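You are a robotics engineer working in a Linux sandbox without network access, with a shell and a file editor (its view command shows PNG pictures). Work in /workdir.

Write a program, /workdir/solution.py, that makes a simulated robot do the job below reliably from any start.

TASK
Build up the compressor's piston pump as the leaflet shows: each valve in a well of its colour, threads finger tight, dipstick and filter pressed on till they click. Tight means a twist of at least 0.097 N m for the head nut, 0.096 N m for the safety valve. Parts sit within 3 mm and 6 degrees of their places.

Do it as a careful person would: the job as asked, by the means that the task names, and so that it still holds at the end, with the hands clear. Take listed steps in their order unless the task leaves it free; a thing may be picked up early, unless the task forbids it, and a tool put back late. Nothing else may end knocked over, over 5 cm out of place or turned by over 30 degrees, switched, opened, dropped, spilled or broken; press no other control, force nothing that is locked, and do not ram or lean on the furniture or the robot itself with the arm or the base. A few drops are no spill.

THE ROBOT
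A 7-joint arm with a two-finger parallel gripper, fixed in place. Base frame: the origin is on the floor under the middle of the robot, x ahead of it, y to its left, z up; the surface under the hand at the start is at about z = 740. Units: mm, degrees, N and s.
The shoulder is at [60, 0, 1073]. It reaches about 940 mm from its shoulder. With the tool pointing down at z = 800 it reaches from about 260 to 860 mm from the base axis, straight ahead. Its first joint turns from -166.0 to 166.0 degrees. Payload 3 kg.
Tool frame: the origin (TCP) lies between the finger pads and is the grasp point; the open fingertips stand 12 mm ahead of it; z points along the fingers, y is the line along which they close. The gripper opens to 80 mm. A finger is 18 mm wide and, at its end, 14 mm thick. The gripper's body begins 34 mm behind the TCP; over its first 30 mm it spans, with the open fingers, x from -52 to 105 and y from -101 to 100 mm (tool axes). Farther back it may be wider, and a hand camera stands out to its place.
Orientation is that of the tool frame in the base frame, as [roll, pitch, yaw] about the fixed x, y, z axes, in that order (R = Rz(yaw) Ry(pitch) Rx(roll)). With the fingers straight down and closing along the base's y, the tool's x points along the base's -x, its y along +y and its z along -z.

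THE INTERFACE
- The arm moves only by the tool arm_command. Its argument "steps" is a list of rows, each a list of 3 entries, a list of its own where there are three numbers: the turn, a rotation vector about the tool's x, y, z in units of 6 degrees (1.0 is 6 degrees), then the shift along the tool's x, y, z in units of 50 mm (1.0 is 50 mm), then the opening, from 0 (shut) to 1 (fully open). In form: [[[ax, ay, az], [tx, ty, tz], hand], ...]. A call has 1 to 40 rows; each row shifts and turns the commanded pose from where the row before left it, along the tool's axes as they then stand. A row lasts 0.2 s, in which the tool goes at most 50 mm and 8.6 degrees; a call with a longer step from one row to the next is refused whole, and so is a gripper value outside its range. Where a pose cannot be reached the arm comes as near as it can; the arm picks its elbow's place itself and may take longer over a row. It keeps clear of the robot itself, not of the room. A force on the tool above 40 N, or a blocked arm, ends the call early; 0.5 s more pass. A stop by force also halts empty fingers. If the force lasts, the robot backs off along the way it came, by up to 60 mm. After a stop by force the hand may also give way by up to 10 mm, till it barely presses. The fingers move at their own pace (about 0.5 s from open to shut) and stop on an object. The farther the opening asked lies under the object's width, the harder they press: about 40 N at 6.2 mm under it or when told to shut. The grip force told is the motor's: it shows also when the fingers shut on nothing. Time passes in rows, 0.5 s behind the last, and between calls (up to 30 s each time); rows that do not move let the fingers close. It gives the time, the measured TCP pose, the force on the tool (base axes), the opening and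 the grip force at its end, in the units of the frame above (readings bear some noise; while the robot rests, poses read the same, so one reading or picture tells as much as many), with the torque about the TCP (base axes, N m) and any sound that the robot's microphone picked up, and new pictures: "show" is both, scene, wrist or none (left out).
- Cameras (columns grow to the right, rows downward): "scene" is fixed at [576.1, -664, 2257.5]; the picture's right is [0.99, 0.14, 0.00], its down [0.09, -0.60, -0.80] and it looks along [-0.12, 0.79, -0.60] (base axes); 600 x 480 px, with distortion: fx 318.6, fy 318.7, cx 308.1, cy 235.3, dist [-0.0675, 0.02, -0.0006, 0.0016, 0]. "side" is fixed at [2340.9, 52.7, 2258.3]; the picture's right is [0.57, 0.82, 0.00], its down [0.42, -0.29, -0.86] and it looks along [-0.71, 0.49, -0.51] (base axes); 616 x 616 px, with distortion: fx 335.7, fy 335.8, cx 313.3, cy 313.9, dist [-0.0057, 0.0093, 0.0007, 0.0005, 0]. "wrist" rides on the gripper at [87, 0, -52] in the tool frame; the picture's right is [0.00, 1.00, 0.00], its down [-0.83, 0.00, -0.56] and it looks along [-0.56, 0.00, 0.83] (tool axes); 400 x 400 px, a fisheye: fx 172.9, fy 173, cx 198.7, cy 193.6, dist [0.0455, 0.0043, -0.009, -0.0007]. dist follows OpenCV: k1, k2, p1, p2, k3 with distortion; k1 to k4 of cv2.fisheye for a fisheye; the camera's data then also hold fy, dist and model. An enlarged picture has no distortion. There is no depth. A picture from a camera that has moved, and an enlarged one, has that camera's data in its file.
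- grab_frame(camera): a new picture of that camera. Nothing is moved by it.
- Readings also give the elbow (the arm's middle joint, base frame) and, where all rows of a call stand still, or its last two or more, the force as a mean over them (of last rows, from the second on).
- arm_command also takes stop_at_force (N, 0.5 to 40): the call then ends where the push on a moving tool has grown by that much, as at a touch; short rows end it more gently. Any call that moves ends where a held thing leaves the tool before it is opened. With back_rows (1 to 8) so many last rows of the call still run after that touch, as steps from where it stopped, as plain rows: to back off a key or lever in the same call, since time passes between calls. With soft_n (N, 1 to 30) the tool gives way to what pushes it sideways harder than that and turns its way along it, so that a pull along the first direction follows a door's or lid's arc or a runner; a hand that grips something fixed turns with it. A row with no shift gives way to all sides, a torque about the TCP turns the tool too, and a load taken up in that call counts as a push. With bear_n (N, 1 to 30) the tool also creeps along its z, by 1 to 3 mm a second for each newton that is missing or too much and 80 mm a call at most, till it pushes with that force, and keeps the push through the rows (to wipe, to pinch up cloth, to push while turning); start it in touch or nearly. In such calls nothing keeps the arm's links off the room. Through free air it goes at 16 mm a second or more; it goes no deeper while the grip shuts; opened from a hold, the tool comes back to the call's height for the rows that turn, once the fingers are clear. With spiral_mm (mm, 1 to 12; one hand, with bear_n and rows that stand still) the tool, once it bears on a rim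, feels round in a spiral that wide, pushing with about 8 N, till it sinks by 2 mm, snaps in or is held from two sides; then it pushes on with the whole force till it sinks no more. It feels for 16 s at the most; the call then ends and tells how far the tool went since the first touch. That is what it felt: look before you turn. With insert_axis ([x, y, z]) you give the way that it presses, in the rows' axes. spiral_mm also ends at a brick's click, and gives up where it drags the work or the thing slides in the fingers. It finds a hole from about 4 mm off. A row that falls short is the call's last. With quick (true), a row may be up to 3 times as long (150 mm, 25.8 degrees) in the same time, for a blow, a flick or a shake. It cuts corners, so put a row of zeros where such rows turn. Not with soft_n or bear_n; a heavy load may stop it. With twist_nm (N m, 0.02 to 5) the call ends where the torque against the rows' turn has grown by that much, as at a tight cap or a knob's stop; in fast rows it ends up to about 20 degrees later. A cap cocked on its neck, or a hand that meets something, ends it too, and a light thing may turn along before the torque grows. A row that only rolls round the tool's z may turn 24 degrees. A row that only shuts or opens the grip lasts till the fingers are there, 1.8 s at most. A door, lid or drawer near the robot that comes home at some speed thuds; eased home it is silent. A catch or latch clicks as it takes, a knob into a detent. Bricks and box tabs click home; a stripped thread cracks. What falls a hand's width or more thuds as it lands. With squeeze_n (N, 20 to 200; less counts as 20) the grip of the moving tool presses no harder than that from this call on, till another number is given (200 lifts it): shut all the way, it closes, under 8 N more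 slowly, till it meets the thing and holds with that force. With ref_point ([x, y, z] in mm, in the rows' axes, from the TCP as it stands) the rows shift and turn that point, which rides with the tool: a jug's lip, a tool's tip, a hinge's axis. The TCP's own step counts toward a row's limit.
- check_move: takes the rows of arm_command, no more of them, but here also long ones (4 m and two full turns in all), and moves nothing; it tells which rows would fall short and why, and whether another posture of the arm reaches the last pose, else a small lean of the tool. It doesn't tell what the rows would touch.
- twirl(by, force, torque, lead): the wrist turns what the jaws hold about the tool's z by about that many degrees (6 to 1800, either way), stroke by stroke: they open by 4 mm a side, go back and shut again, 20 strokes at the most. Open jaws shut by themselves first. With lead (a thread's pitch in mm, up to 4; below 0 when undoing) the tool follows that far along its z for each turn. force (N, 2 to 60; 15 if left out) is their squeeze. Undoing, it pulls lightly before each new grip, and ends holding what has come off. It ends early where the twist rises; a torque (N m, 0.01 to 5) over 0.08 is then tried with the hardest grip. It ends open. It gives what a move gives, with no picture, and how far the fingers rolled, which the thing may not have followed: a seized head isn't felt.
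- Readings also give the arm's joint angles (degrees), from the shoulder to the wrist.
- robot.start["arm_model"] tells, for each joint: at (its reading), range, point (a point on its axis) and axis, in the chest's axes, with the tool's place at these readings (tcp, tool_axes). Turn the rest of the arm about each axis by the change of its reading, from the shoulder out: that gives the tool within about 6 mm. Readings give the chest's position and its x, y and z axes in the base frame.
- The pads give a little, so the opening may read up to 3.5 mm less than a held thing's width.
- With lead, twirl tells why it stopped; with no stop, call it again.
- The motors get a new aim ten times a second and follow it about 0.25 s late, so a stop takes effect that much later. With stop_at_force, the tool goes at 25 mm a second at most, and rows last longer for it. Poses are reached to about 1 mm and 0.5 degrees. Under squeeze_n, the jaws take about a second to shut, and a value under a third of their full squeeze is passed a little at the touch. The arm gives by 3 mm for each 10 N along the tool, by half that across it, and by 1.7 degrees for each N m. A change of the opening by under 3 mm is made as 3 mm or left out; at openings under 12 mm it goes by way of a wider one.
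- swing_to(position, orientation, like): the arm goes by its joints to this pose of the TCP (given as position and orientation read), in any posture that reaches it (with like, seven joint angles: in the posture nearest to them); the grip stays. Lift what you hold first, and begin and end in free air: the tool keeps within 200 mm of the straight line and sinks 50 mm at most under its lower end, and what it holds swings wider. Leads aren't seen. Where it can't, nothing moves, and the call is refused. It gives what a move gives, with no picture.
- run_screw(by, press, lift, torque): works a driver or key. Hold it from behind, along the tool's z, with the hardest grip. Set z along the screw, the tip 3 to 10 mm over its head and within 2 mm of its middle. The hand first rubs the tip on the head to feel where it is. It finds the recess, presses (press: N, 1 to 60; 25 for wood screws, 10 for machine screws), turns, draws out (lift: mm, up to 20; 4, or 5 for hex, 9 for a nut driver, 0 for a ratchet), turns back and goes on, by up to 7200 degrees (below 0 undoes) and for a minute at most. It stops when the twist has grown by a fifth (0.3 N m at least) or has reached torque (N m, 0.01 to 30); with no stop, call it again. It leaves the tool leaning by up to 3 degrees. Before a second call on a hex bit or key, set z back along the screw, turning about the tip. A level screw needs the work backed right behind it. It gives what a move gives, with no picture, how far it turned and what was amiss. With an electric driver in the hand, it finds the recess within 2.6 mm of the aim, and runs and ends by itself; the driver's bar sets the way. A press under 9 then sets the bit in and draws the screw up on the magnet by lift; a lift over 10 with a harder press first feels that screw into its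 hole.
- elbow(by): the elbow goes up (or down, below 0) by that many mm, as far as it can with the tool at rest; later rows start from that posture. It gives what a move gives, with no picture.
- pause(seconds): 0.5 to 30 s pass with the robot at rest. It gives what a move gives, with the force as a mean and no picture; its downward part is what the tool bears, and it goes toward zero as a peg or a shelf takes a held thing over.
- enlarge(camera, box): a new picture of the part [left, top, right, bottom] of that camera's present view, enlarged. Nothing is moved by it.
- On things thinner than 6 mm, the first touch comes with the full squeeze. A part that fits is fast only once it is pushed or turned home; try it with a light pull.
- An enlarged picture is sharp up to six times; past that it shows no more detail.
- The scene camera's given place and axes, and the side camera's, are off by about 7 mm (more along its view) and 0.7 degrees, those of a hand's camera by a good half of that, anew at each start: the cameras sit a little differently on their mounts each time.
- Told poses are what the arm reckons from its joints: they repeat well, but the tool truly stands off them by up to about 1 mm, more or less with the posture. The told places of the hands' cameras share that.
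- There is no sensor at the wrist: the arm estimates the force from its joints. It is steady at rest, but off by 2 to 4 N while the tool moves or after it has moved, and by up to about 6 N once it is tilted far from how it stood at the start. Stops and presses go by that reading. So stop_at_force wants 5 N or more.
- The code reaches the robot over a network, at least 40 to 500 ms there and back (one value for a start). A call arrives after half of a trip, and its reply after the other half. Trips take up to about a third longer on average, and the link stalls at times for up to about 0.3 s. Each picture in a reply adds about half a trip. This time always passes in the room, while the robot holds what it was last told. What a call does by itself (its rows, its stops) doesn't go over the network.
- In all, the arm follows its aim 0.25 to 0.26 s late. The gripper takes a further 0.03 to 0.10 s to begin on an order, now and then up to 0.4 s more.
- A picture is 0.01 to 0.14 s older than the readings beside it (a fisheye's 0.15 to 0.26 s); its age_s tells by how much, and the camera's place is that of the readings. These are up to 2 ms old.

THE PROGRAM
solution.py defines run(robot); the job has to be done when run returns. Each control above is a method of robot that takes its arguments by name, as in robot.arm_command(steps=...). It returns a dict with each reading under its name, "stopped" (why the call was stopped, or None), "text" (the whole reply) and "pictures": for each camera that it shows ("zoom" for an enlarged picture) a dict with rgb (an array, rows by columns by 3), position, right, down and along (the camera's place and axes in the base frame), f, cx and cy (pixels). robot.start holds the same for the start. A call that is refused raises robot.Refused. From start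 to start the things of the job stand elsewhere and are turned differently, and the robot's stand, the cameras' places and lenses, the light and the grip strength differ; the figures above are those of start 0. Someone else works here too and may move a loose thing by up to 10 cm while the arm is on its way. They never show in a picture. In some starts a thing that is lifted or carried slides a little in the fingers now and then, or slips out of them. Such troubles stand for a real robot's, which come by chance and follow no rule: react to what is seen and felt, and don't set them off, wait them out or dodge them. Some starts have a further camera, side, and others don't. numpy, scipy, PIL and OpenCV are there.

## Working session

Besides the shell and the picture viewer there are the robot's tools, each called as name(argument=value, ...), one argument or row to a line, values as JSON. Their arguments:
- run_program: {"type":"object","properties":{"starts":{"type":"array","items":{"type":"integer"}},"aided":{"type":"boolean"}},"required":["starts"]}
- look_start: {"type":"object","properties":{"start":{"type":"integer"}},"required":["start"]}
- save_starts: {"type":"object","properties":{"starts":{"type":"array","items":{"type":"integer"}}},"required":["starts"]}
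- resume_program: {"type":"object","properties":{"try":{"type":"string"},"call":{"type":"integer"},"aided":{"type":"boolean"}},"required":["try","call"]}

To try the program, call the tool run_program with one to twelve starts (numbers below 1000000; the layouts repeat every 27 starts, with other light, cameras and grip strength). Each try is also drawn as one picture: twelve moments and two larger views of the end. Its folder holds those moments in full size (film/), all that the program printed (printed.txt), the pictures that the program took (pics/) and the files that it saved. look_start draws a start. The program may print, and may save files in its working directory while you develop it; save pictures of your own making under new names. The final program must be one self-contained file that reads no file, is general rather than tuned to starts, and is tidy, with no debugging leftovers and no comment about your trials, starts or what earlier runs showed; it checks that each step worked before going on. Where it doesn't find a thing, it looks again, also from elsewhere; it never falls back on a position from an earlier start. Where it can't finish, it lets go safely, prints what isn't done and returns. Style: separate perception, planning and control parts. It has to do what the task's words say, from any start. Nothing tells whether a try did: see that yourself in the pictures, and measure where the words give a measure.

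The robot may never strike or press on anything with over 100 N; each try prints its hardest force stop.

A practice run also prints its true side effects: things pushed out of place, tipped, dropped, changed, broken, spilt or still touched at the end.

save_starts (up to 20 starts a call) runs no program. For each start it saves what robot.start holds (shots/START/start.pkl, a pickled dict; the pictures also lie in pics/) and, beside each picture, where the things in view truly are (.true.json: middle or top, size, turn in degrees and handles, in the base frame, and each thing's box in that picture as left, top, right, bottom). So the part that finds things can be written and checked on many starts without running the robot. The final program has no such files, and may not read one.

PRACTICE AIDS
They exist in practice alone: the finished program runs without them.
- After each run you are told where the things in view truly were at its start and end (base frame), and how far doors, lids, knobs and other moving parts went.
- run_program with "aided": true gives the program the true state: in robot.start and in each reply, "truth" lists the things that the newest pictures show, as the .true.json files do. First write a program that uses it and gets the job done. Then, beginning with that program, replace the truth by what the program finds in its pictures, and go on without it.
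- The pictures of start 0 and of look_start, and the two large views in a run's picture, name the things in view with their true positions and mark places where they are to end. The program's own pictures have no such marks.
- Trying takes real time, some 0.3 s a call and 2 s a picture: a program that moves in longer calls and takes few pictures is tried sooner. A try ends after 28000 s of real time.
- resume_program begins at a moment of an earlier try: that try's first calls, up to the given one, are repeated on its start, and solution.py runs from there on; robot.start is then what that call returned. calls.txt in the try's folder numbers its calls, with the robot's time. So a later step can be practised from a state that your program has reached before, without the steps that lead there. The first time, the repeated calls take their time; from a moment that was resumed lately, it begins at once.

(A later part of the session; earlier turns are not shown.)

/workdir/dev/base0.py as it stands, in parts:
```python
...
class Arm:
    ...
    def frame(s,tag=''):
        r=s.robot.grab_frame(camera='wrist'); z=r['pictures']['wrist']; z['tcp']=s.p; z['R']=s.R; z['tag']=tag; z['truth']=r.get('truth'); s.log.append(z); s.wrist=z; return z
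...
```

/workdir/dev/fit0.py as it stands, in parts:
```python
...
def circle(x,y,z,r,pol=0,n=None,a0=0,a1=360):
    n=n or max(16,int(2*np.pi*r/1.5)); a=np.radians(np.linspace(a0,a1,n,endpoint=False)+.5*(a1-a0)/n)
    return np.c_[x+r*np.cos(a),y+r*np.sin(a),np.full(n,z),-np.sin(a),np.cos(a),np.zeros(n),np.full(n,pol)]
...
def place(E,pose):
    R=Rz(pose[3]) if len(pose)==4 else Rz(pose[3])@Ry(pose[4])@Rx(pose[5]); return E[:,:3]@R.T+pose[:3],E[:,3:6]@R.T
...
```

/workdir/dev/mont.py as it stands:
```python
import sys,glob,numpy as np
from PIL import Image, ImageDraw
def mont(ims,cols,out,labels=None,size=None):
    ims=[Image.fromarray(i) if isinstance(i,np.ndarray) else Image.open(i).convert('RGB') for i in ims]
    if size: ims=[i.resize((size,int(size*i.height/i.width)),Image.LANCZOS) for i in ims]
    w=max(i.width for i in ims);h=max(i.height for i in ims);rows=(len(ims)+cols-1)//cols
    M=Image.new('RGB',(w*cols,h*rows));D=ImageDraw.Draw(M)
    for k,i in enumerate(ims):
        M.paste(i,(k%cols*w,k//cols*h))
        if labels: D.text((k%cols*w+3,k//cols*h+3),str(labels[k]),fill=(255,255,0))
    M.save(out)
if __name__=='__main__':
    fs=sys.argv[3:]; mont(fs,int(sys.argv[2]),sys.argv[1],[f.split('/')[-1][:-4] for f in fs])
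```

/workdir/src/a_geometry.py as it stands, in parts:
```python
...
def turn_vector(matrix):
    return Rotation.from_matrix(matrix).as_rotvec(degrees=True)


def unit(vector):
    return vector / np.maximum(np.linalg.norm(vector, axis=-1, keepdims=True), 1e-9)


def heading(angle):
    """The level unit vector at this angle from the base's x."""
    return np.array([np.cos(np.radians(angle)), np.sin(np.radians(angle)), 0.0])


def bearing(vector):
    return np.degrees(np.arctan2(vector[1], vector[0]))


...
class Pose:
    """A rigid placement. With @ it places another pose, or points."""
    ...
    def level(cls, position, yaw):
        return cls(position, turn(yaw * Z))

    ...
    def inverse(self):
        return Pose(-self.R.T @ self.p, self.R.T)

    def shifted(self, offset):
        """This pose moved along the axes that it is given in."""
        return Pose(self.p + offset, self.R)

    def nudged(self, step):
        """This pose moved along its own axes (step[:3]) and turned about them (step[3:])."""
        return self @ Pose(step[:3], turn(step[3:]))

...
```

View /workdir/view/cu.png

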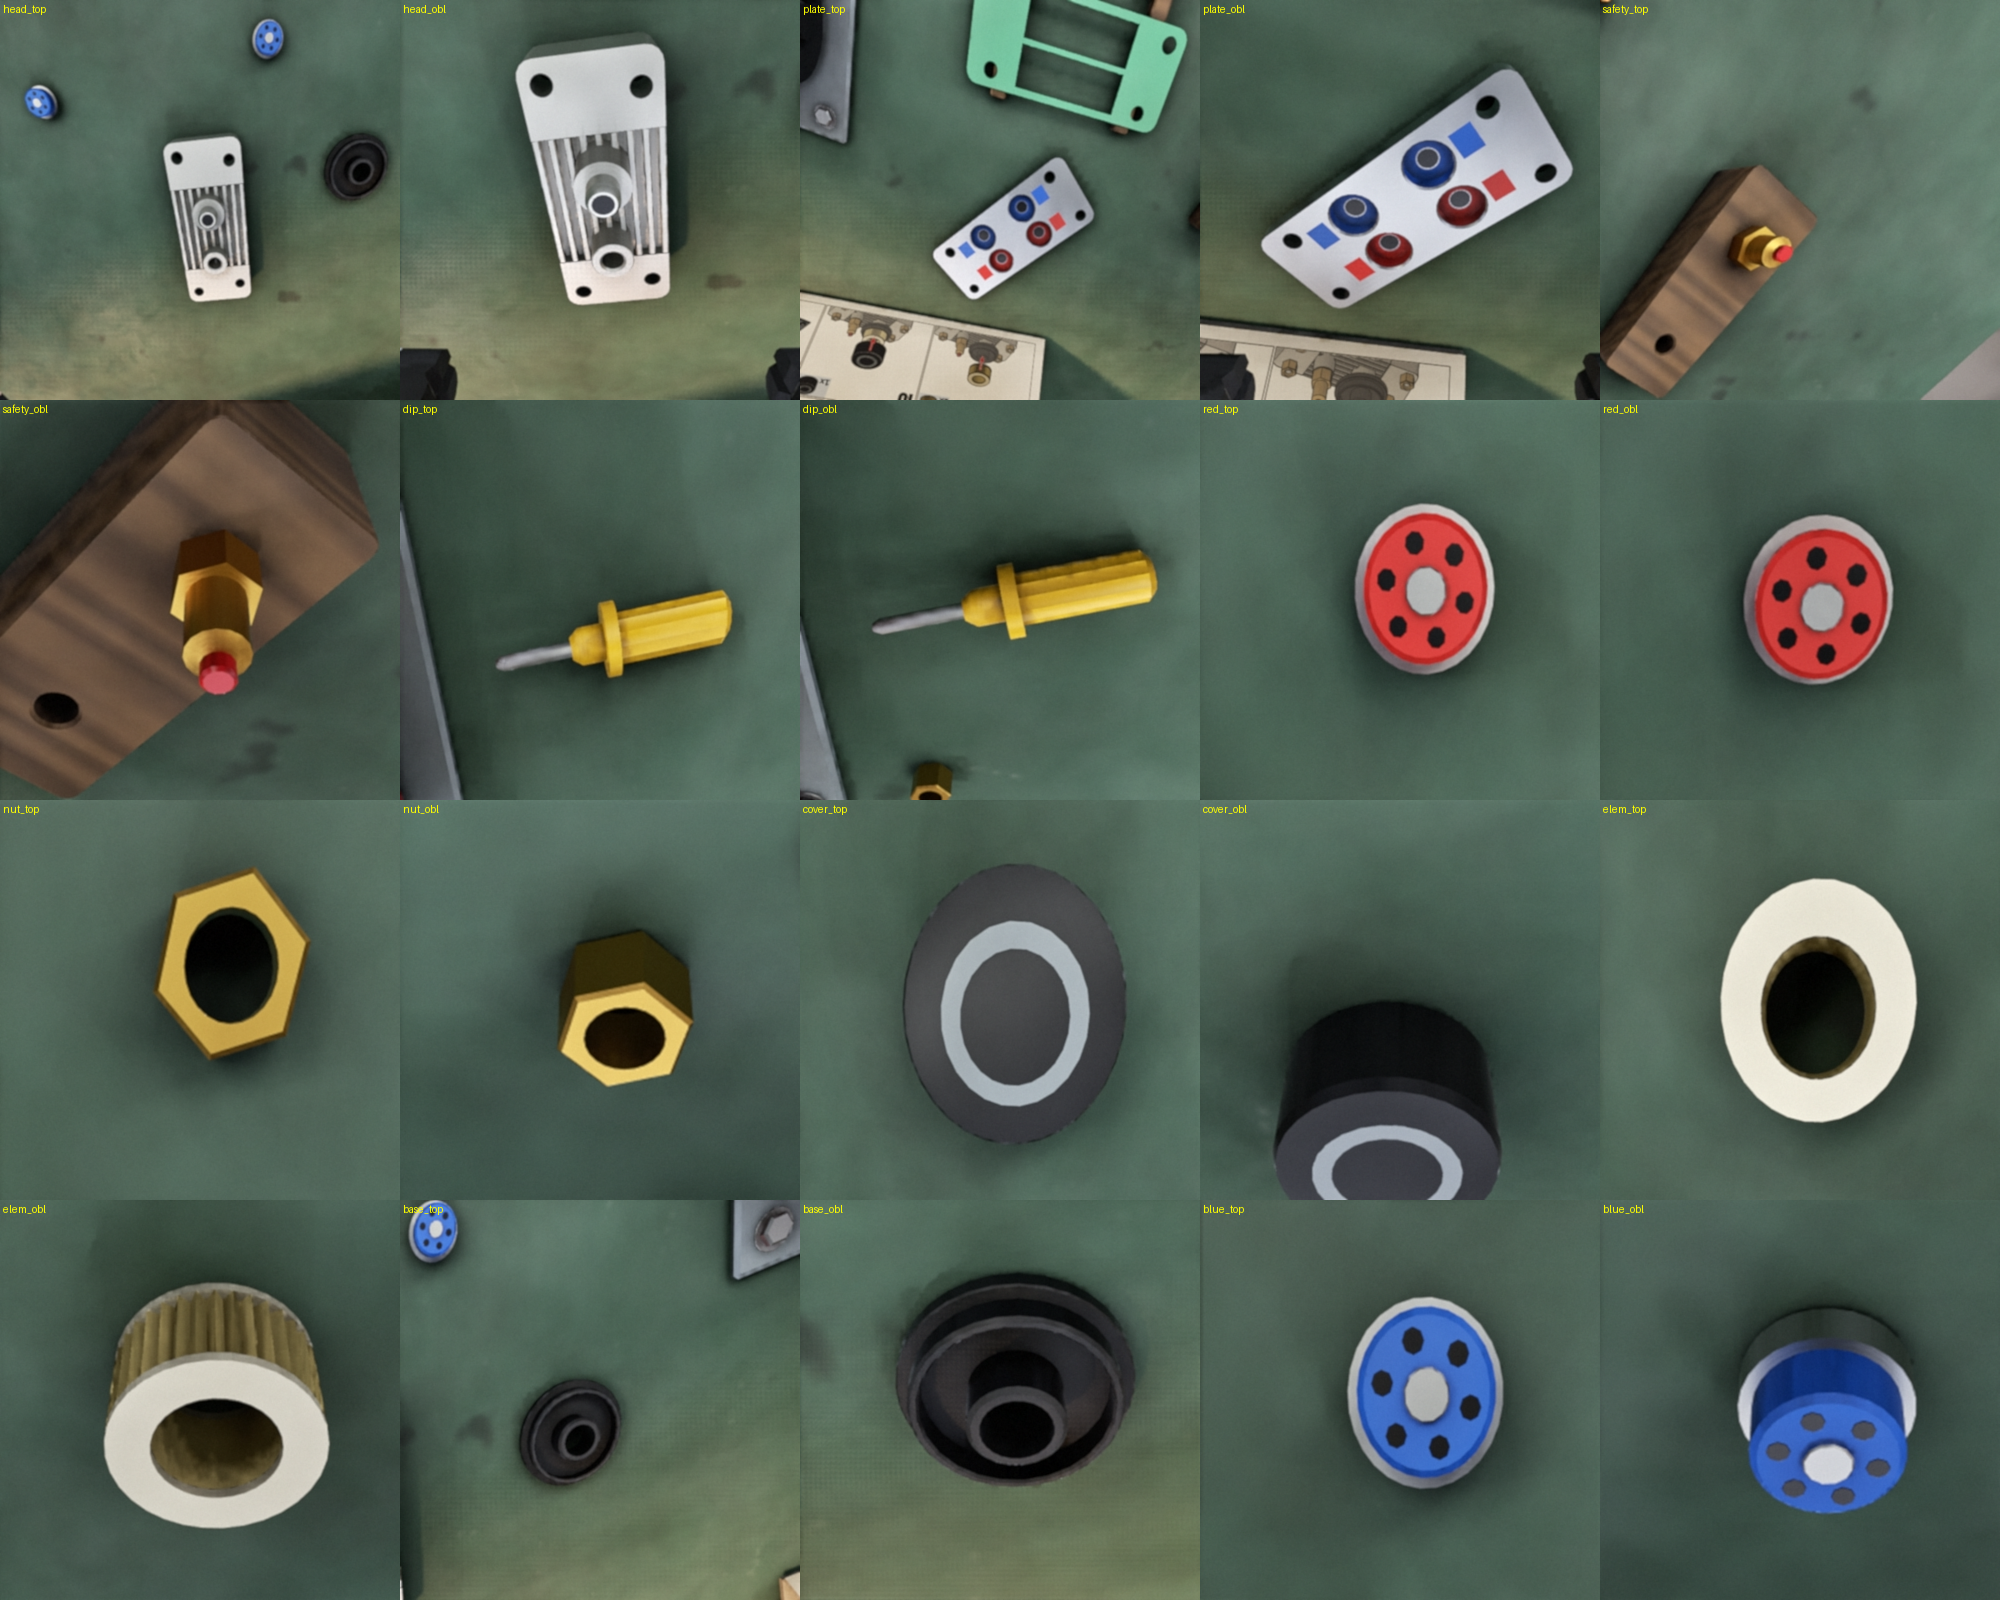

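```bash
cd /workdir/dev; python - <<'E'
from tools import *
np.set_printoptions(precision=3,suppress=True,linewidth=200)
L=pickle.load(open('/workdir/runs/005_start2/log.pkl','rb'))
w=L[-1]; print({k:v for k,v in w.items() if k not in('rgb','truth')})
def unfish(u,v):
    x=(u-w['cx'])/w['f']; y=(v-w['cy'])/w['fy']; td=np.hypot(x,y); th=td; k=w['dist']
    for i in range(20): th=td/(1+k[0]*th**2+k[1]*th**4+k[2]*th**6+k[3]*th**8)
    s=np.tan(th)/max(td,1e-9); return x*s,y*s
for p in L[8:32:2]+L[9:15:2]:
    b=np.array(p['box']); c=(b[:2]+b[2:])/2
    print(b, 'f',round(p['f'],1),'ratio',round(p['f']*(b[2]-b[0])/400,1),'centre dir',np.array([(199.5-p['cx'])/p['f'],(199.5-p['cy'])/p['f']]),np.array(unfish(*c)),(c-[w['cx'],w['cy']])/w['f'])
import collections
S=collections.defaultdict(set)
for s in range(27):
    for f in glob.glob(f'/workdir/shots/{s}/pics/*.true.json'):
        t=json.load(open(f))
        for o in (t if isinstance(t,list) else t['things']): S[o['name']].add(tuple(o['size']))
for k,v in S.items(): print(k,v)
print(t[0] if isinstance(t,list) else t.keys())
E
```

```text
{'position': array([623.5, 375.1, 872.6]), 'right': array([-0.515,  0.857,  0.005]), 'down': array([0.71 , 0.424, 0.562]), 'along': array([ 0.48 ,  0.293, -0.827]), 'f': 172.9, 'cx': 198.7, 'cy': 193.6, 'fy': 173.0, 'dist': array([ 0.045,  0.004, -0.009, -0.001]), 'model': 'fisheye', 'age_s': 0.229, 'tcp': array([697.5, 419.2, 819.6]), 'R': array([[-0.857, -0.515, -0.002],
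       [-0.515,  0.857,  0.001],
       [ 0.002,  0.002, -1.   ]]), 'tag': ''}
[121.788  11.271 274.826 164.31 ] f 246.9 ratio 94.5 centre dir [-0.006 -0.982] [-0.003 -0.687] [-0.002 -0.612]
[120.233  12.11  273.271 165.149] f 247.6 ratio 94.7 centre dir [-0.025 -0.975] [-0.013 -0.68 ] [-0.011 -0.607]
[113.408  64.54  266.447 217.578] f 349.2 ratio 133.6 centre dir [-0.077 -0.416] [-0.052 -0.312] [-0.051 -0.304]
[246.482  66.784 338.104 158.405] f 403.8 ratio 92.5 centre dir [ 0.781 -0.686] [ 0.637 -0.551] [ 0.541 -0.469]
[139.343  30.323 257.143 148.123] f 365.3 ratio 107.6 centre dir [-0.005 -0.817] [-0.003 -0.675] [-0.003 -0.604]
[172.441  63.435 224.796 115.791] f 923.9 ratio 120.9 centre dir [-0.001 -0.695] [-0.001 -0.672] [-0.    -0.601]
[179.643  68.189 218.91  107.455] f 1230.7 ratio 120.8 centre dir [ 0.003 -0.699] [ 0.004 -0.686] [ 0.003 -0.612]
[153.264  40.137 244.886 131.759] f 484.5 ratio 111.0 centre dir [ 0.003 -0.784] [ 0.002 -0.702] [ 0.002 -0.623]
[161.482  47.328 240.014 125.861] f 580.1 ratio 113.9 centre dir [ 0.015 -0.755] [ 0.013 -0.696] [ 0.012 -0.619]
[170.343  61.368 222.698 113.723] f 909.9 ratio 119.1 centre dir [-0.016 -0.713] [-0.014 -0.689] [-0.013 -0.613]
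[110.617  69.458 268.028 226.869] f 343.6 ratio 135.2 centre dir [-0.082 -0.363] [-0.055 -0.268] [-0.054 -0.263]
[215.132  77.176 306.754 168.798] f 528.7 ratio 121.1 centre dir [ 0.466 -0.524] [ 0.394 -0.447] [ 0.36  -0.408]
[122.07  111.3   276.539 265.77 ] f 392.2 ratio 151.5 centre dir [ 0.004 -0.038] [ 0.003 -0.029] [ 0.003 -0.029]
[122.699 110.372 277.169 264.842] f 391.1 ratio 151.0 centre dir [ 0.009 -0.045] [ 0.007 -0.035] [ 0.007 -0.035]
[120.31  110.485 274.78  264.955] f 391.1 ratio 151.0 centre dir [-0.009 -0.044] [-0.007 -0.034] [-0.007 -0.034]
copper gasket {(132.0, 56.0, 2.0)}
valve plate {(132.0, 56.0, 10.0)}
delivery valve {(20.0, 20.0, 15.0)}
intake valve {(20.0, 20.0, 15.0)}
head gasket {(132.0, 56.0, 2.0)}
cylinder head {(132.0, 56.0, 54.0)}
pleated element {(36.0, 36.0, 22.0)}
pump dipstick {(20.0, 20.0, 76.0)}
safety valve {(20.0, 17.0, 44.0)}
filter base {(50.0, 50.0, 18.0)}
filter cover {(50.0, 50.0, 28.0)}
gasket rest {(98.0, 160.0, 14.0)}
drilled block {(48.0, 116.0, 40.0)}
head nut {(15.0, 13.0, 10.0)}
dict_keys(['time_s', 'things'])
```

```bash
cd /workdir/dev; cat m2.py; cat m3.py; cat e4.py; python - <<'E'
from tools import *
L=pickle.load(open('/workdir/runs/008_start2/log.pkl','rb'))
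mont([L[i]['rgb'] for i in (9,10,11,12,13,14,15,16,21,22,23,24)],4,'/workdir/view/a.png')
E
```

```text
from fit0 import *
np.set_printoptions(precision=2,suppress=True,linewidth=200)
A=pickle.load(open('../runs/008_start2/log.pkl','rb'))
B=pickle.load(open('../runs/006_start2/log.pkl','rb'))[:12]
L=[z for z in A if z['tag']=='pump'][:5]; L2=[z for z in A if z['tag']=='pump2'][:5]
for a,b in zip(L,L2): print(a['position'],b['position'],a['tcp'],a['R'].T@(a['position']-a['tcp']))
E=np.vstack([circle(s*20,0,0,18,-1,60) for s in(-1,1)]+[rect(132,56,0,10,0)]+[circle(s*56,-19,49.5,2.7,0,16) for s in(-1,1)]+[circle(s*51,19,49.5,2.7,0,16) for s in(-1,1)]+[circle(97,0,-55.5,5.8,-1,24)])
def build(x,k,p):
    P,T=place(E,x[:4]); return corrected(p,x[4:10]),P,T,E[:,6]
x0=[494.3,495.8,853.2,-44.9,-3.4,.3,4.3,0,.24,-.1]
for S in (L,L2,B,L+B):
    x=fit(S,build,x0,rngs=(6,4,3,2.5)); print(x)
for p in L2+B:
    y=fit([p],build,x,free=range(4),rngs=(4,3,2.5,2.5)); print(y[:4]-x[:4])
from fit0 import *
np.set_printoptions(precision=2,suppress=True,linewidth=200)
A=pickle.load(open('../runs/008_start2/log.pkl','rb'))
F=[z for z in A if z['tag']=='finger']
th=np.arctan2(.5626,.8267); NOM=np.array([[0,1,0],[-np.cos(th),0,-np.sin(th)],[-np.sin(th),0,np.cos(th)]])
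def intool(p):
    q=dict(p); q['position']=np.array([86.45,0,-52.7]); q['right'],q['down'],q['along']=NOM; q['fl']=cv2.GaussianBlur(p['rgb'].astype(np.float32),(0,0),.7); return q
F=[intool(p) for p in F]
names='mx my mz rx ry rz hx zt zp pt ft hb pt2'.split()
x0=[-3.1,.4,4.7,0,.15,-.05,8.75,12,-6,9.4,14,8.75,9.4]
def model(x,w):
    g=dict(zip(names,x)); E=[]
    hx,zt,zp,pt,ft=g['hx'],g['zt'],g['zp'],g['pt'],g['ft']
    for s in(-1,1):
        y=s*w/2
        E+=[line((hx,y+s*pt,zt-3),(hx,y+s*pt,zp+1),0,12),line((hx-3,y+s*g['pt2'],zp),(-hx+2,y+s*g['pt2'],zp),0,10),line((hx,y+s*1,zp),(hx,y+s*(pt-1),zp),0,8),line((-g['hb'],y+s*1,zp),(-g['hb'],y+s*(pt-1),zp),0,8),line((hx,y+s*1,zt),(hx,y+s*(ft-1),zt),0,10)]
    return np.vstack(E)
W=[80,40,16,0]
def build(x,k,p):
    E=model(x,W[k]); return corrected(p,x[:6]),E[:,:3],E[:,3:6],E[:,6]
x=np.array(x0)
x=fit(F,build,x,free=[0,1,2],rngs=(12,8,6,4)); print(dict(zip(names,x.round(2).tolist())))
x=fit(F,build,x,free=[0,1,2,4,5,7,9,11,12],rngs=(8,6,4,3)); print(dict(zip(names,x.round(2).tolist())))
mont([draw(*build(x,k,F[k])[:2]) for k in range(4)],2,'../view/a.png')
q=corrected(F[0],x[:6]); print(q['position'])
q=corrected(F[0],np.array(x0[:6])); print(q['position'])
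def run(robot):
    a=Arm(robot)
    z=np.array([0,0,1.])
    C=np.array([494.3,495.8,850])
    def U(az): return np.array([np.cos(np.radians(az)),np.sin(np.radians(az)),0])
    def still(n=2): return a.took(robot.arm_command(steps=[[[0,0,0],[0,0,0],a.hand]]*n,show='none'))
    S=robot.start['pictures']['scene']['position']
    P=np.array([450,0,1200.])
    a.go([400,300,1200],down(45))
    d=P-S; d/=np.linalg.norm(d)
    h=np.cross(d,z); h/=np.linalg.norm(h); dn=np.cross(d,h); dn*=-np.sign(dn[2])
    for name,x,zz,hand in (('y',-h,dn,1),('x',-d,dn,1),('x',-d,dn,.2),('-x',d,dn,.2)):
        R=np.c_[x,np.cross(zz,x),zz]
        try: r=a.took(robot.swing_to(position=[float(v) for v in P],orientation=[float(v) for v in Rot.from_matrix(R).as_euler('xyz',degrees=True)]))
        except robot.Refused as e: print(name,e); continue
        a.hand=hand; still(4); print(name,a.r['joint angles'])
        a.zoom(P-zz*50,62,cam='scene',tag='hand'); a.zoom(P-zz*120,110,cam='scene',tag='hand')
    P=np.array([450,0,1300.]); d=P-S; d/=np.linalg.norm(d); h=np.cross(d,z); h/=np.linalg.norm(h)
    R=np.c_[np.cross(h,-d),h,-d]
    try:
        r=a.took(robot.swing_to(position=[float(v) for v in P],orientation=[float(v) for v in Rot.from_matrix(R).as_euler('xyz',degrees=True)]))
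        a.zoom(P+d*40,70,cam='scene',tag='hand')
    except robot.Refused as e: print(e)
    a.took(robot.swing_to(position=[450,200,1200],orientation=[180,0,-150],like=[20,-10,0,120,0,70,0]))
    a.go([470,470,1080],down(45,0),hand=1)
    for az,off,h,tilt,half in ((45,60,170,0,65),(45,-20,130,0,65),(-45,60,170,0,65),(135,60,170,0,65),(225,60,170,0,65),(135,0,140,0,65)):
        r=a.go(C+U(az)*off+z*h,down(az,tilt)); p0=r['position']; r=still(); print(p0,r['position'],r['orientation'],r['joint angles'],C+U(az)*off+z*h)
        a.zoom(C+z*15,half,tag='pump'); a.zoom(C+z*15,half,tag='pump2')
    a.go(C+U(45)*-100+z*150,down(45,0))
    # edge of the bench, gasket rest
    for P,azs in (([253,612,750],(52,142)),):
        for az in azs:
            a.go([a.p[0],a.p[1],1000]); a.go(np.array(P)+U(az)*-60+z*250,down(az)); a.go(np.array(P)+U(az)*-60+z*110,down(az)); still(); a.zoom(P,50,tag='rest')
    a.go([a.p[0],a.p[1],1000]); a.go([150,650,1000],down(75))
    for op in (1,0.5,0.2,0):
        a.hand=op; r=still(4); print(r['opening'])
        a.zoom(a.p,{1:90,.5:60,.2:40,0:34}[op],tag='finger'); a.log[-1]['opening']=r['opening']
    a.save()
```

View /workdir/view/a.png

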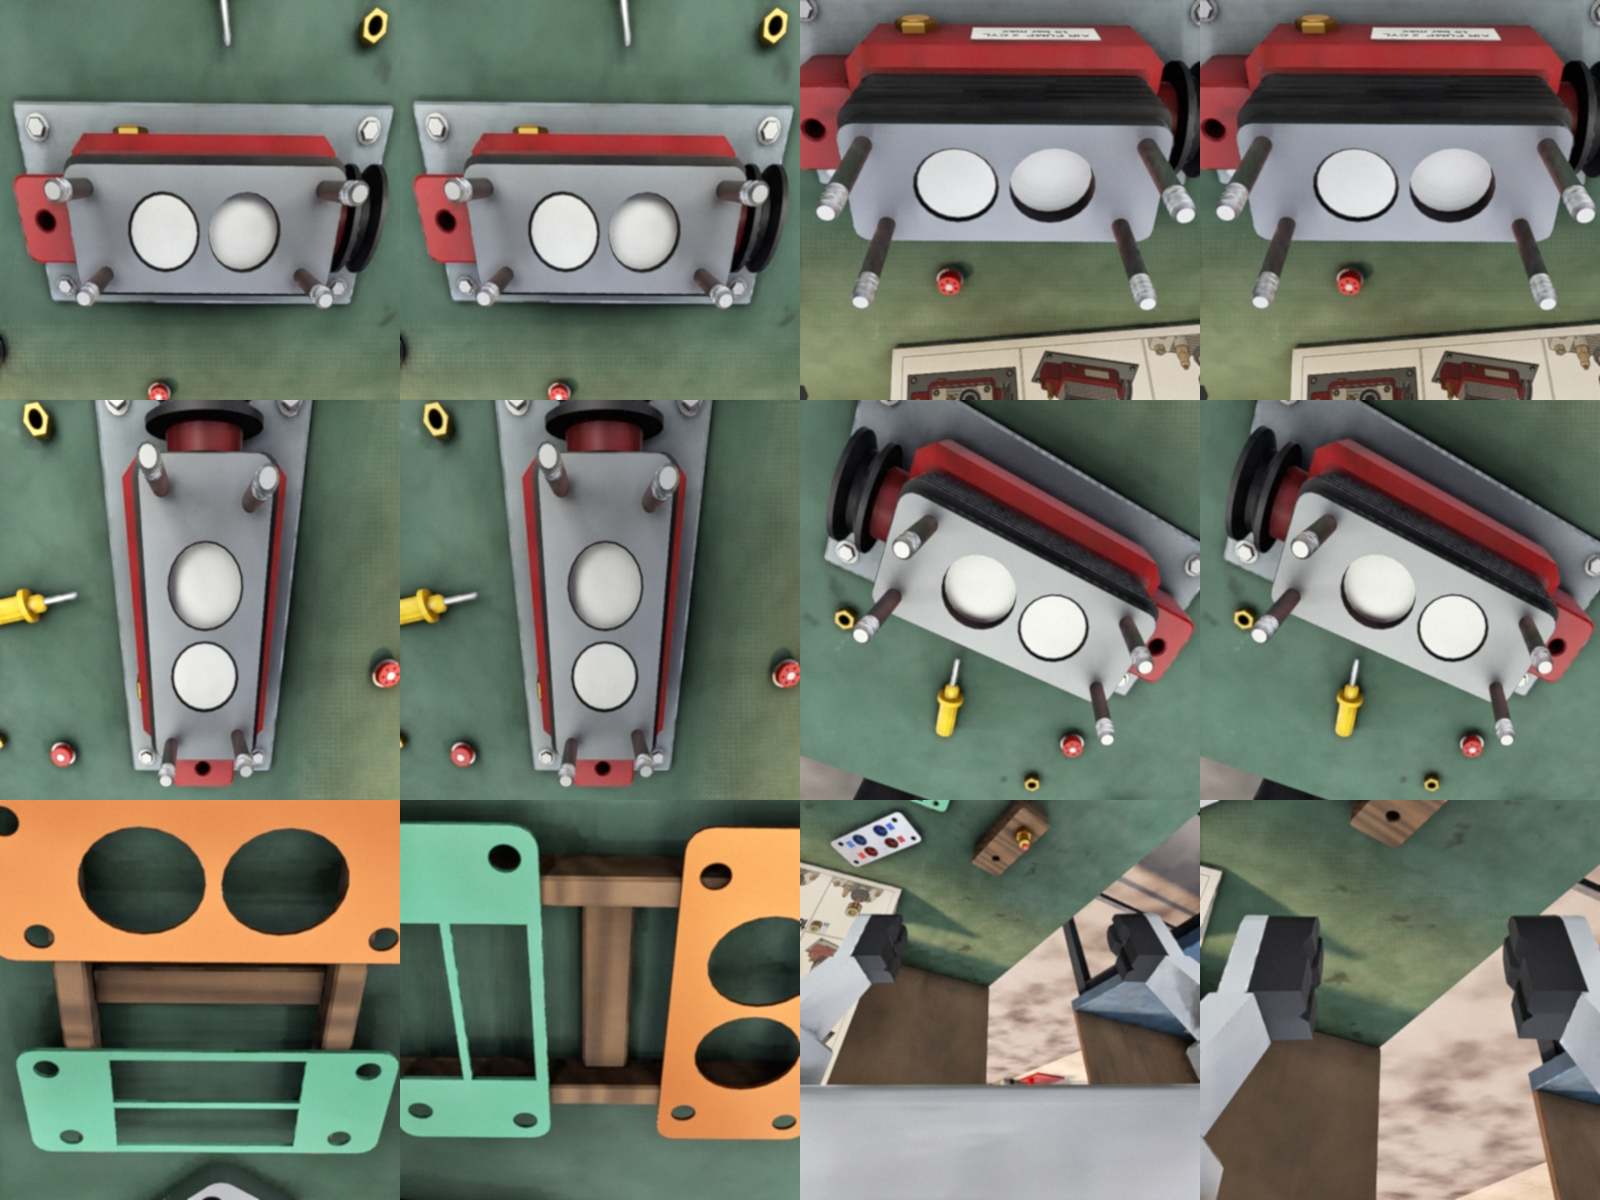

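```bash
cd /workdir; cat > src/b_shapes.py <<'E'


# ======================================================================================
# Shapes: the room that things take and the edges that they show
# ======================================================================================

BRIGHT, DARK, EITHER = 1, -1, 0  # how the inside of an edge looks against its outside


class Solid:
    """A box, or the upright cylinder that fills it."""

    def __init__(self, low, high, is_round=False):
        low, high = np.minimum(low, high).astype(float), np.maximum(low, high).astype(float)
        self.middle, self.half, self.is_round = (low + high) / 2, (high - low) / 2, is_round

    def hides(self, points, eye):
        """Tells for each point whether this solid stands between it and the eye."""
        half = np.maximum(self.half - 0.35, 0.05)
        start, ray = points - self.middle, eye - points
        ray = np.where(np.abs(ray) < 1e-9, 1e-9, ray)
        one, other = (-half - start) / ray, (half - start) / ray
        enter, leave = np.minimum(one, other).max(1), np.maximum(one, other).min(1)
        if self.is_round:
            square = (ray[:, :2] ** 2).sum(1)
            nearest = -(ray[:, :2] * start[:, :2]).sum(1) / square
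            miss = ((start[:, :2] + nearest[:, None] * ray[:, :2]) ** 2).sum(1)
            chord = np.sqrt(np.maximum(half[0] ** 2 - miss, 0) / square)
            enter, leave = np.maximum(enter, nearest - chord), np.minimum(leave, nearest + chord)
        return np.maximum(enter, 0) < np.minimum(leave, 1)

    def distance(self, points):
        """How far each point lies outside (above 0) or inside (below 0)."""
        offset = points - self.middle
        gap = np.abs(offset) - self.half
        if self.is_round:
            gap = np.c_[np.hypot(offset[:, 0], offset[:, 1]) - self.half[0], gap[:, 2]]
        return np.linalg.norm(np.maximum(gap, 0), axis=1) + np.minimum(gap.max(1), 0)

    def skin(self, spacing):
        """Points all over the surface."""
        counts = np.ceil(2 * self.half / spacing).astype(int) + 1
        points = np.stack(np.meshgrid(*[np.linspace(-1, 1, n) for n in counts]), -1).reshape(-1, 3)
        points = points[np.abs(points).max(1) == 1]
        if self.is_round:
            points[:, :2] = unit(points[:, :2]) * np.abs(points[:, :2]).max(1, keepdims=True)
        return self.middle + points * self.half


def block(length, width, bottom, top, x=0.0, y=0.0):
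    return Solid((x - length / 2, y - width / 2, bottom), (x + length / 2, y + width / 2, top))


def post(radius, bottom, top, x=0.0, y=0.0):
    return Solid((x - radius, y - radius, bottom), (x + radius, y + radius, top), is_round=True)


def segment(start, end, look=EITHER, spacing=2.0):
    """Samples of a straight edge: rows of point, direction and look. Its inside is to the left."""
    start, end = np.array(start, float), np.array(end, float)
    count = max(3, int(np.linalg.norm(end - start) / spacing))
    along = (np.arange(count)[:, None] + 0.5) / count
    return np.c_[start + along * (end - start), np.tile([*unit(end - start), look], (count, 1))]


def ring(radius, z, look=EITHER, x=0.0, y=0.0):
    """Samples of a level circle."""
    angles = np.linspace(0, 2 * np.pi, int(16 + 2.5 * radius), endpoint=False)
    cos, sin, one = np.cos(angles), np.sin(angles), np.ones_like(angles)
    return np.c_[x + radius * cos, y + radius * sin, z * one, -sin, cos, 0 * one, look * one]


def polygon(corners, z, look=EITHER, cut=0.0, spacing=2.0):
    """Samples of a level polygon's sides, less a cut at each corner."""
    corners = np.c_[corners, np.full(len(corners), z)]
    return np.vstack([segment(a + cut * unit(b - a), b - cut * unit(b - a), look, spacing)
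                      for a, b in zip(corners, np.roll(corners, -1, 0))])


def rectangle(length, width, z, look=EITHER, cut=0.5, x=0.0, y=0.0):
    corners = np.array([(1, 1), (-1, 1), (-1, -1), (1, -1)]) * (length / 2, width / 2) + (x, y)
    return polygon(corners, z, look, cut, spacing=2.5)


def hexagon(across_flats, z, look=EITHER):
    corners = [heading(a)[:2] * across_flats / np.sqrt(3) for a in range(0, 360, 60)]
    return polygon(corners, z, look, cut=0.6, spacing=0.8)


class Shape:
    """Solids, the edges on them, and the posts among them whose flanks show as edges too."""

    def __init__(self, solids, edges=(), flanks=()):
        self.solids, self.flanks = list(solids), list(flanks)
        self.edges = np.vstack([np.zeros((0, 7)), *edges])

    def edges_from(self, eye):
        edges = [self.edges]
        for flank in self.flanks:
            toward = (eye - flank.middle) * (1, 1, 0)
            angle = np.degrees(np.arccos(min(1.0, flank.half[0] / np.linalg.norm(toward))))
            for side in (1, -1):
                middle = flank.middle + flank.half[0] * heading(bearing(toward) + side * angle)
                reach = side * (flank.half[2] - 0.5) * Z
                edges.append(segment(middle - reach, middle + reach, spacing=1.0))
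        return np.vstack(edges)

    def skin(self, spacing):
        return np.vstack([solid.skin(spacing) for solid in self.solids])


@dataclass(eq=False)
class Body:
    """A shape at a place."""
    shape: Shape
    pose: Pose

    def hides(self, points, eye):
        local = self.pose.inverse()
        points, eye = local @ points, local @ eye
        return np.any([solid.hides(points, eye) for solid in self.shape.solids], axis=0)

    def distance(self, points):
        points = self.pose.inverse() @ points
        return np.min([solid.distance(points) for solid in self.shape.solids], axis=0)
E
cat > src/c_models.py <<'E'


# ======================================================================================
# Models: the hand, the pump and its parts
# ======================================================================================

FINGERTIP = 12.0  # how far the fingertips stand ahead of the TCP
FULL_OPENING = 80.0


def hand_shape(opening):
    """The hand in the tool's frame. Its edges are those of the dark pads on the light fingers."""
    solids = [Solid((-21, -101, -34), (21, 101, -64)), Solid((-32, -103, -64), (32, 103, -112)),
              Solid((-52, -17, -43), (-21, 17, -88)), post(48, -230, -112)]
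    edges = []
    for side in (1, -1):
        def across(y):
            return side * (opening / 2 + y)
        solids += [Solid((-9, across(0), -6), (9, across(14), FINGERTIP)),
                   Solid((-10, across(5), -15), (10, across(20), -6)),
                   Solid((-10.5, across(8), -34), (10.5, across(26), -15))]
        edges += [segment((8.75, across(9.37), 9), (8.75, across(9.37), -5), spacing=1),
                  segment((5.7, across(8.2), -6), (-6.7, across(8.2), -6), spacing=1),
                  segment((8.75, across(1), -6), (8.75, across(8.4), -6), spacing=1),
                  segment((-8.8, across(1), -6), (-8.8, across(7.4), -6), spacing=1)]
    return Shape(solids, edges)


CAMERA_SOLIDS = [Solid((74, -15, -46), (114, 15, -86)), Solid((28, -15, -68), (90, 15, -104))]

# The pump's frame: the origin is the middle of the deck, x points at the dipstick's hole.
DECK_HEIGHT = 111.0
STUDS = [(56.0, -19.0), (-51.0, 19.0), (-56.0, -19.0), (51.0, 19.0)]
STUD_TOP = 49.6
OIL_HOLE = np.array([97.0, 0.0, -55.7])

PUMP = Shape(
    [block(132, 56, -6, 0), block(136, 62, -45, -6), block(164, 76, -105.5, -45),
     block(243, 124, -DECK_HEIGHT, -105.5), block(36, 44, -105.5, OIL_HOLE[2], x=96),
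     block(40, 76, -105.5, -30, x=-102),
     *[post(4, 0, STUD_TOP - 1.3, x, y) for x, y in STUDS]],
    [rectangle(132, 56, 0, cut=10), ring(5.8, OIL_HOLE[2], DARK, x=OIL_HOLE[0]),
     *[ring(18, 0, DARK, x) for x in (-20, 20)],
     *[ring(2.7, STUD_TOP, EITHER, x, y) for x, y in STUDS]])
E
cat > src/d_perception.py <<'E'


# ======================================================================================
# Perception
# ======================================================================================

class Picture:
    """An undistorted picture from the hand camera, with the hand as it stood then."""

    def __init__(self, data, tool, mount, opening):
        self.rgb = data["rgb"]
        self.focal, self.centre = data["f"], np.array([data["cx"], data["cy"]])
        self.tool, self.camera = tool, tool @ mount
        self.hand = Body(hand_shape(opening), tool)
        self.smooth = cv2.GaussianBlur(self.rgb.astype(np.float32), (0, 0), 0.7)

    def pixels(self, points):
        """Where points that are given in the camera's frame show."""
        return self.focal * points[..., :2] / np.maximum(points[..., 2:], 1.0) + self.centre

    def project(self, points):
        return self.pixels(self.camera.inverse() @ points)

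    def contains(self, pixels, margin=3):
        size = np.array(self.rgb.shape[1::-1])
        return np.all((pixels > margin) & (pixels < size - 1 - margin), axis=-1)

    def shows(self, points, bodies=()):
        """Tells for each point whether it is in view, past the hand and these bodies."""
        seen = self.contains(self.project(points))
        for body in (self.hand, *bodies):
            seen &= ~body.hides(points, self.camera.p)
        return seen

    def on_level(self, pixels, z):
        """The points at this height that show at these pixels."""
        rays = np.c_[(pixels - self.centre) / self.focal, np.ones(len(pixels))] @ self.camera.R.T
        return self.camera.p + rays * (z - self.camera.p[2]) / np.minimum(rays[:, 2:], -1e-3)


def sample(image, pixels):
    """An image's values at a table of pixels."""
    pixels = pixels.astype(np.float32)
    return cv2.remap(image, pixels[..., 0], pixels[..., 1], cv2.INTER_LINEAR,
                     borderMode=cv2.BORDER_REPLICATE)


class Sight:
    """The edges of one body that one picture should show, and where it does show them."""

    def __init__(self, picture, body, others=()):
        self.picture = picture
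        edges = body.shape.edges_from(body.pose.inverse() @ picture.camera.p)
        self.edges = edges[picture.shows(body.pose @ edges[:, :3], [body, *others])]
        self.found = np.zeros(len(self.edges), bool)
        self.spots = self.normals = np.zeros((len(self.edges), 2))

    def trace(self, placement):
        """The edges' pixels and inward normals, for a body so placed in the camera's frame."""
        pixels = self.picture.pixels(placement @ self.edges[:, :3])
        ahead = self.picture.pixels(placement @ (self.edges[:, :3] + 0.1 * self.edges[:, 3:6]))
        return pixels, unit(ahead - pixels)[:, ::-1] * (1, -1)

    def search(self, placement, reach):
        """Looks across each edge, this many mm each way, for a step in colour."""
        pixels, self.normals = self.trace(placement)
        depth = np.median((placement @ self.edges[:, :3])[:, 2])
        self.reach = float(np.clip(reach * self.picture.focal / depth, 2.5, 30))
        offsets = np.arange(-self.reach, self.reach + 0.1, 0.5)
        lines = pixels[:, None] + offsets[:, None] * self.normals[:, None]
        beside = self.normals[:, None, ::-1] * (1, -1)
        profiles = np.mean([sample(self.picture.smooth, lines + k * beside) for k in (-1, 0, 1)], 0)
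        steps, offsets = profiles[:, 2:] - profiles[:, :-2], offsets[1:-1]
        strength = np.sqrt((steps ** 2).mean(2)) * (steps.sum(2) * self.edges[:, 6:] >= 0)
        before, here, after = strength[:, :-2], strength[:, 1:-1], strength[:, 2:]
        peaks = here * ((here >= before) & (here >= after))
        best = np.argmax(np.sqrt(peaks) * np.exp(-(offsets[1:-1] / self.reach) ** 2), axis=1)
        before, here, after, peak = (a[np.arange(len(best)), best]
                                     for a in (before, here, after, peaks))
        fine = np.clip((before - after) / np.minimum(before - 2 * here + after, -1e-6), -2, 2) / 4
        self.spots = pixels + (offsets[best + 1] + fine)[:, None] * self.normals
        self.found = (peak > 2.5) & self.picture.contains(self.spots)

    def errors(self, placement):
        """How many pixels each edge lies off the step that was found for it."""
        pixels = self.picture.pixels(placement @ self.edges[:, :3])
        return ((pixels - self.spots) * self.normals).sum(1)[self.found]


def fit_edges(sights, placements, spread, reaches):
    """Finds the numbers for which placements(numbers) lays each sight's edges on its picture.

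    The numbers are expected within about the spread of zero; a spread of zero fixes one.
    Returns them, and for each sight the share of its edges that then agree with the picture.
    """
    spread = np.array(spread, float)
    free, numbers = np.flatnonzero(spread), np.zeros(len(spread))
    used = [i for i, sight in enumerate(sights) if len(sight.edges) > 5]
    if not used:
        return numbers, np.zeros(len(sights))

    def errors(values):
        placed = placements(values)
        return np.concatenate([sights[i].errors(placed[i]) for i in used])

    for reach in reaches:
        placed = placements(numbers)
        for i in used:
            sights[i].search(placed[i], reach)
        scale = np.concatenate([np.full(sights[i].found.sum(), max(0.6, sights[i].reach / 5))
                                for i in used])
        now = errors(numbers)
        slopes = np.array([errors(numbers + 0.01 * step) - now
                           for step in np.eye(len(spread))[free]]).T / 0.01
        change, prior = np.zeros(len(free)), 1 / spread[free] ** 2
        for _ in range(6):
            weighted = slopes.T / (1 + ((now + slopes @ change) / scale) ** 2) / (4 * scale) ** 2
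            change = -np.linalg.solve(weighted @ slopes + np.diag(prior),
                                      weighted @ now + prior * numbers[free])
        numbers[free] += change
    agreement = np.zeros(len(sights))
    for i in used:
        off = np.abs(sights[i].errors(placements(numbers)[i]))
        agreement[i] = (off < max(1.0, sights[i].reach / 3)).sum() / len(sights[i].edges)
    return numbers, agreement


def refine(body, pictures, spread, others=(), reaches=(3, 2, 1.2, 0.7, 0.5)):
    """Moves a body, within a spread along and about its own axes, till it matches the pictures.

    Returns its pose and the share of its edges that agree.
    """
    pose = body.pose
    for stage in (reaches[:-2], reaches[-2:]):
        sights = [Sight(picture, Body(body.shape, pose), others) for picture in pictures]
        views = [picture.camera.inverse() @ pose for picture in pictures]
        step, agreement = fit_edges(sights, lambda s: [view.nudged(s) for view in views],
                                    spread, stage)
        pose = pose.nudged(step)
    counts = [len(sight.edges) + 1e-9 for sight in sights]
    return pose, np.average(agreement, weights=counts)


def calibrate(mount, pump, finger_pictures, pump_pictures):
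    """Finds how the hand camera truly sits, and the pump's pose, from pictures of both."""
    for reaches in ((6, 4, 3, 2), (2, 1.2, 0.7, 0.5, 0.5)):
        for picture in finger_pictures + pump_pictures:
            picture.camera = picture.tool @ mount
        sights = [Sight(picture, Body(PUMP, pump)) for picture in pump_pictures]
        sights += [Sight(picture, picture.hand) for picture in finger_pictures]

        def placements(numbers):
            camera, placed = mount.nudged(numbers[:6]), pump.nudged(numbers[6:12])
            sags = numbers[12:].reshape(-1, 3)
            return ([(picture.tool.shifted(sag) @ camera).inverse() @ placed
                     for picture, sag in zip(pump_pictures, sags)]
                    + [camera.inverse()] * len(finger_pictures))

        spread = [6, 6, 6, 1, 1, 1, 8, 8, 8, 0, 0, 4] + [0.3] * 3 * len(pump_pictures)
        numbers, agreement = fit_edges(sights, placements, spread, reaches)
        mount, pump = mount.nudged(numbers[:6]), pump.nudged(numbers[6:12])
    return mount, pump, agreement
E
cat > dev/lib.py <<'E'
"offline helpers: the program's code plus old logs as Pictures"
import sys,glob,pickle
sys.path.insert(0,'/workdir/dev')
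import tools
from tools import loadrun,mont,R_of
import numpy as np
np.set_printoptions(precision=2,suppress=True,linewidth=200)
for f in sorted(glob.glob('/workdir/src/*.py')): exec(compile(open(f).read(),f,'exec'))
_th=np.arctan2(.5626,.8267)
NOM=Pose([86.45,0,-52.7],np.array([[0,1,0],[-np.cos(_th),0,-np.sin(_th)],[-np.sin(_th),0,np.cos(_th)]]).T)
def told(p):
    R=np.array([p['right'],p['down'],p['along']]).T; u,_,v=np.linalg.svd(R); return Pose(p['position'],u@v)
def old(p,mount=NOM,opening=None,nom=NOM):
    q=Picture(p,told(p)@nom.inverse(),mount,p.get('opening',80) if opening is None else opening); q.tag=p.get('tag'); return q
def show(pic,bodies=(),k=2,others=(),col=(255,0,255)):
    im=cv2.resize(pic.rgb,None,fx=k,fy=k,interpolation=cv2.INTER_CUBIC)
    for b in bodies:
        s=Sight(pic,b,[o for o in list(bodies)+list(others) if o is not b])
        for u,v in pic.project(b.pose@s.edges[:,:3]):
            cv2.circle(im,(int(round((u+.5)*k-.5)),int(round((v+.5)*k-.5))),1,col,-1)
    return im
def rect(pic,pose,w,h,res):
    xs=(np.arange(int(w/res))+.5)*res-w/2; ys=h/2-(np.arange(int(h/res))+.5)*res
    a,b=np.meshgrid(xs,ys); uv=pic.project(pose@np.stack([a,b,0*a],-1)).astype(np.float32)
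    return cv2.remap(pic.rgb,uv[...,0],uv[...,1],cv2.INTER_CUBIC)
E
cd dev; cat > t1.py <<'E'
from lib import *
import time
A=pickle.load(open('../runs/008_start2/log.pkl','rb'))
B=pickle.load(open('../runs/006_start2/log.pkl','rb'))[:12]
F=[old(z) for z in A if z['tag']=='finger'][:3]
print([z['opening'] for z in A if z['tag']=='finger'])
for S in ([z for z in A if z['tag']=='pump'][:5],B,[z for z in A if z['tag']=='pump'][:2]):
    P=[old(z) for z in S]; t=time.time()
    m,p,ag=calibrate(NOM,Pose.level([493,497,851],-44),F,P)
    print(m.p,turn_vector(NOM.R.T@m.R),p.p,p.yaw,ag,time.time()-t)
    if len(S)==5: pickle.dump((m.p,m.R,p.p,p.R),open('cal2.pkl','wb')); mont([show(q,[Body(PUMP,p)]) for q in P[:4]]+[show(q,[q.hand]) for q in F[:2]],3,'../view/a.png',size=660)
E
python t1.py
```

```text
[79.8, 39.8, 15.8, 0.0]
[ 83.68  -3.2  -50.09] [-0.13  0.15 -0.02] [494.79 495.74 855.44] -44.9954396618012 [0.97 0.79 0.99 0.91 0.93 0.52 0.55 0.59] 0.1350996494293213
[ 83.57  -3.37 -48.8 ] [-0.01  0.24 -0.07] [494.3  495.73 853.66] -44.94380489957436 [0.97 0.86 0.96 0.84 0.92 0.95 0.89 0.94 0.89 0.94 0.8  0.77 0.55 0.52 0.55] 0.3689603805541992
[ 83.42  -3.33 -50.46] [ 0.14  0.16 -0.17] [494.47 495.2  855.6 ] -44.93343097460776 [0.95 0.9  0.52 0.52 0.55] 0.05277538299560547
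```

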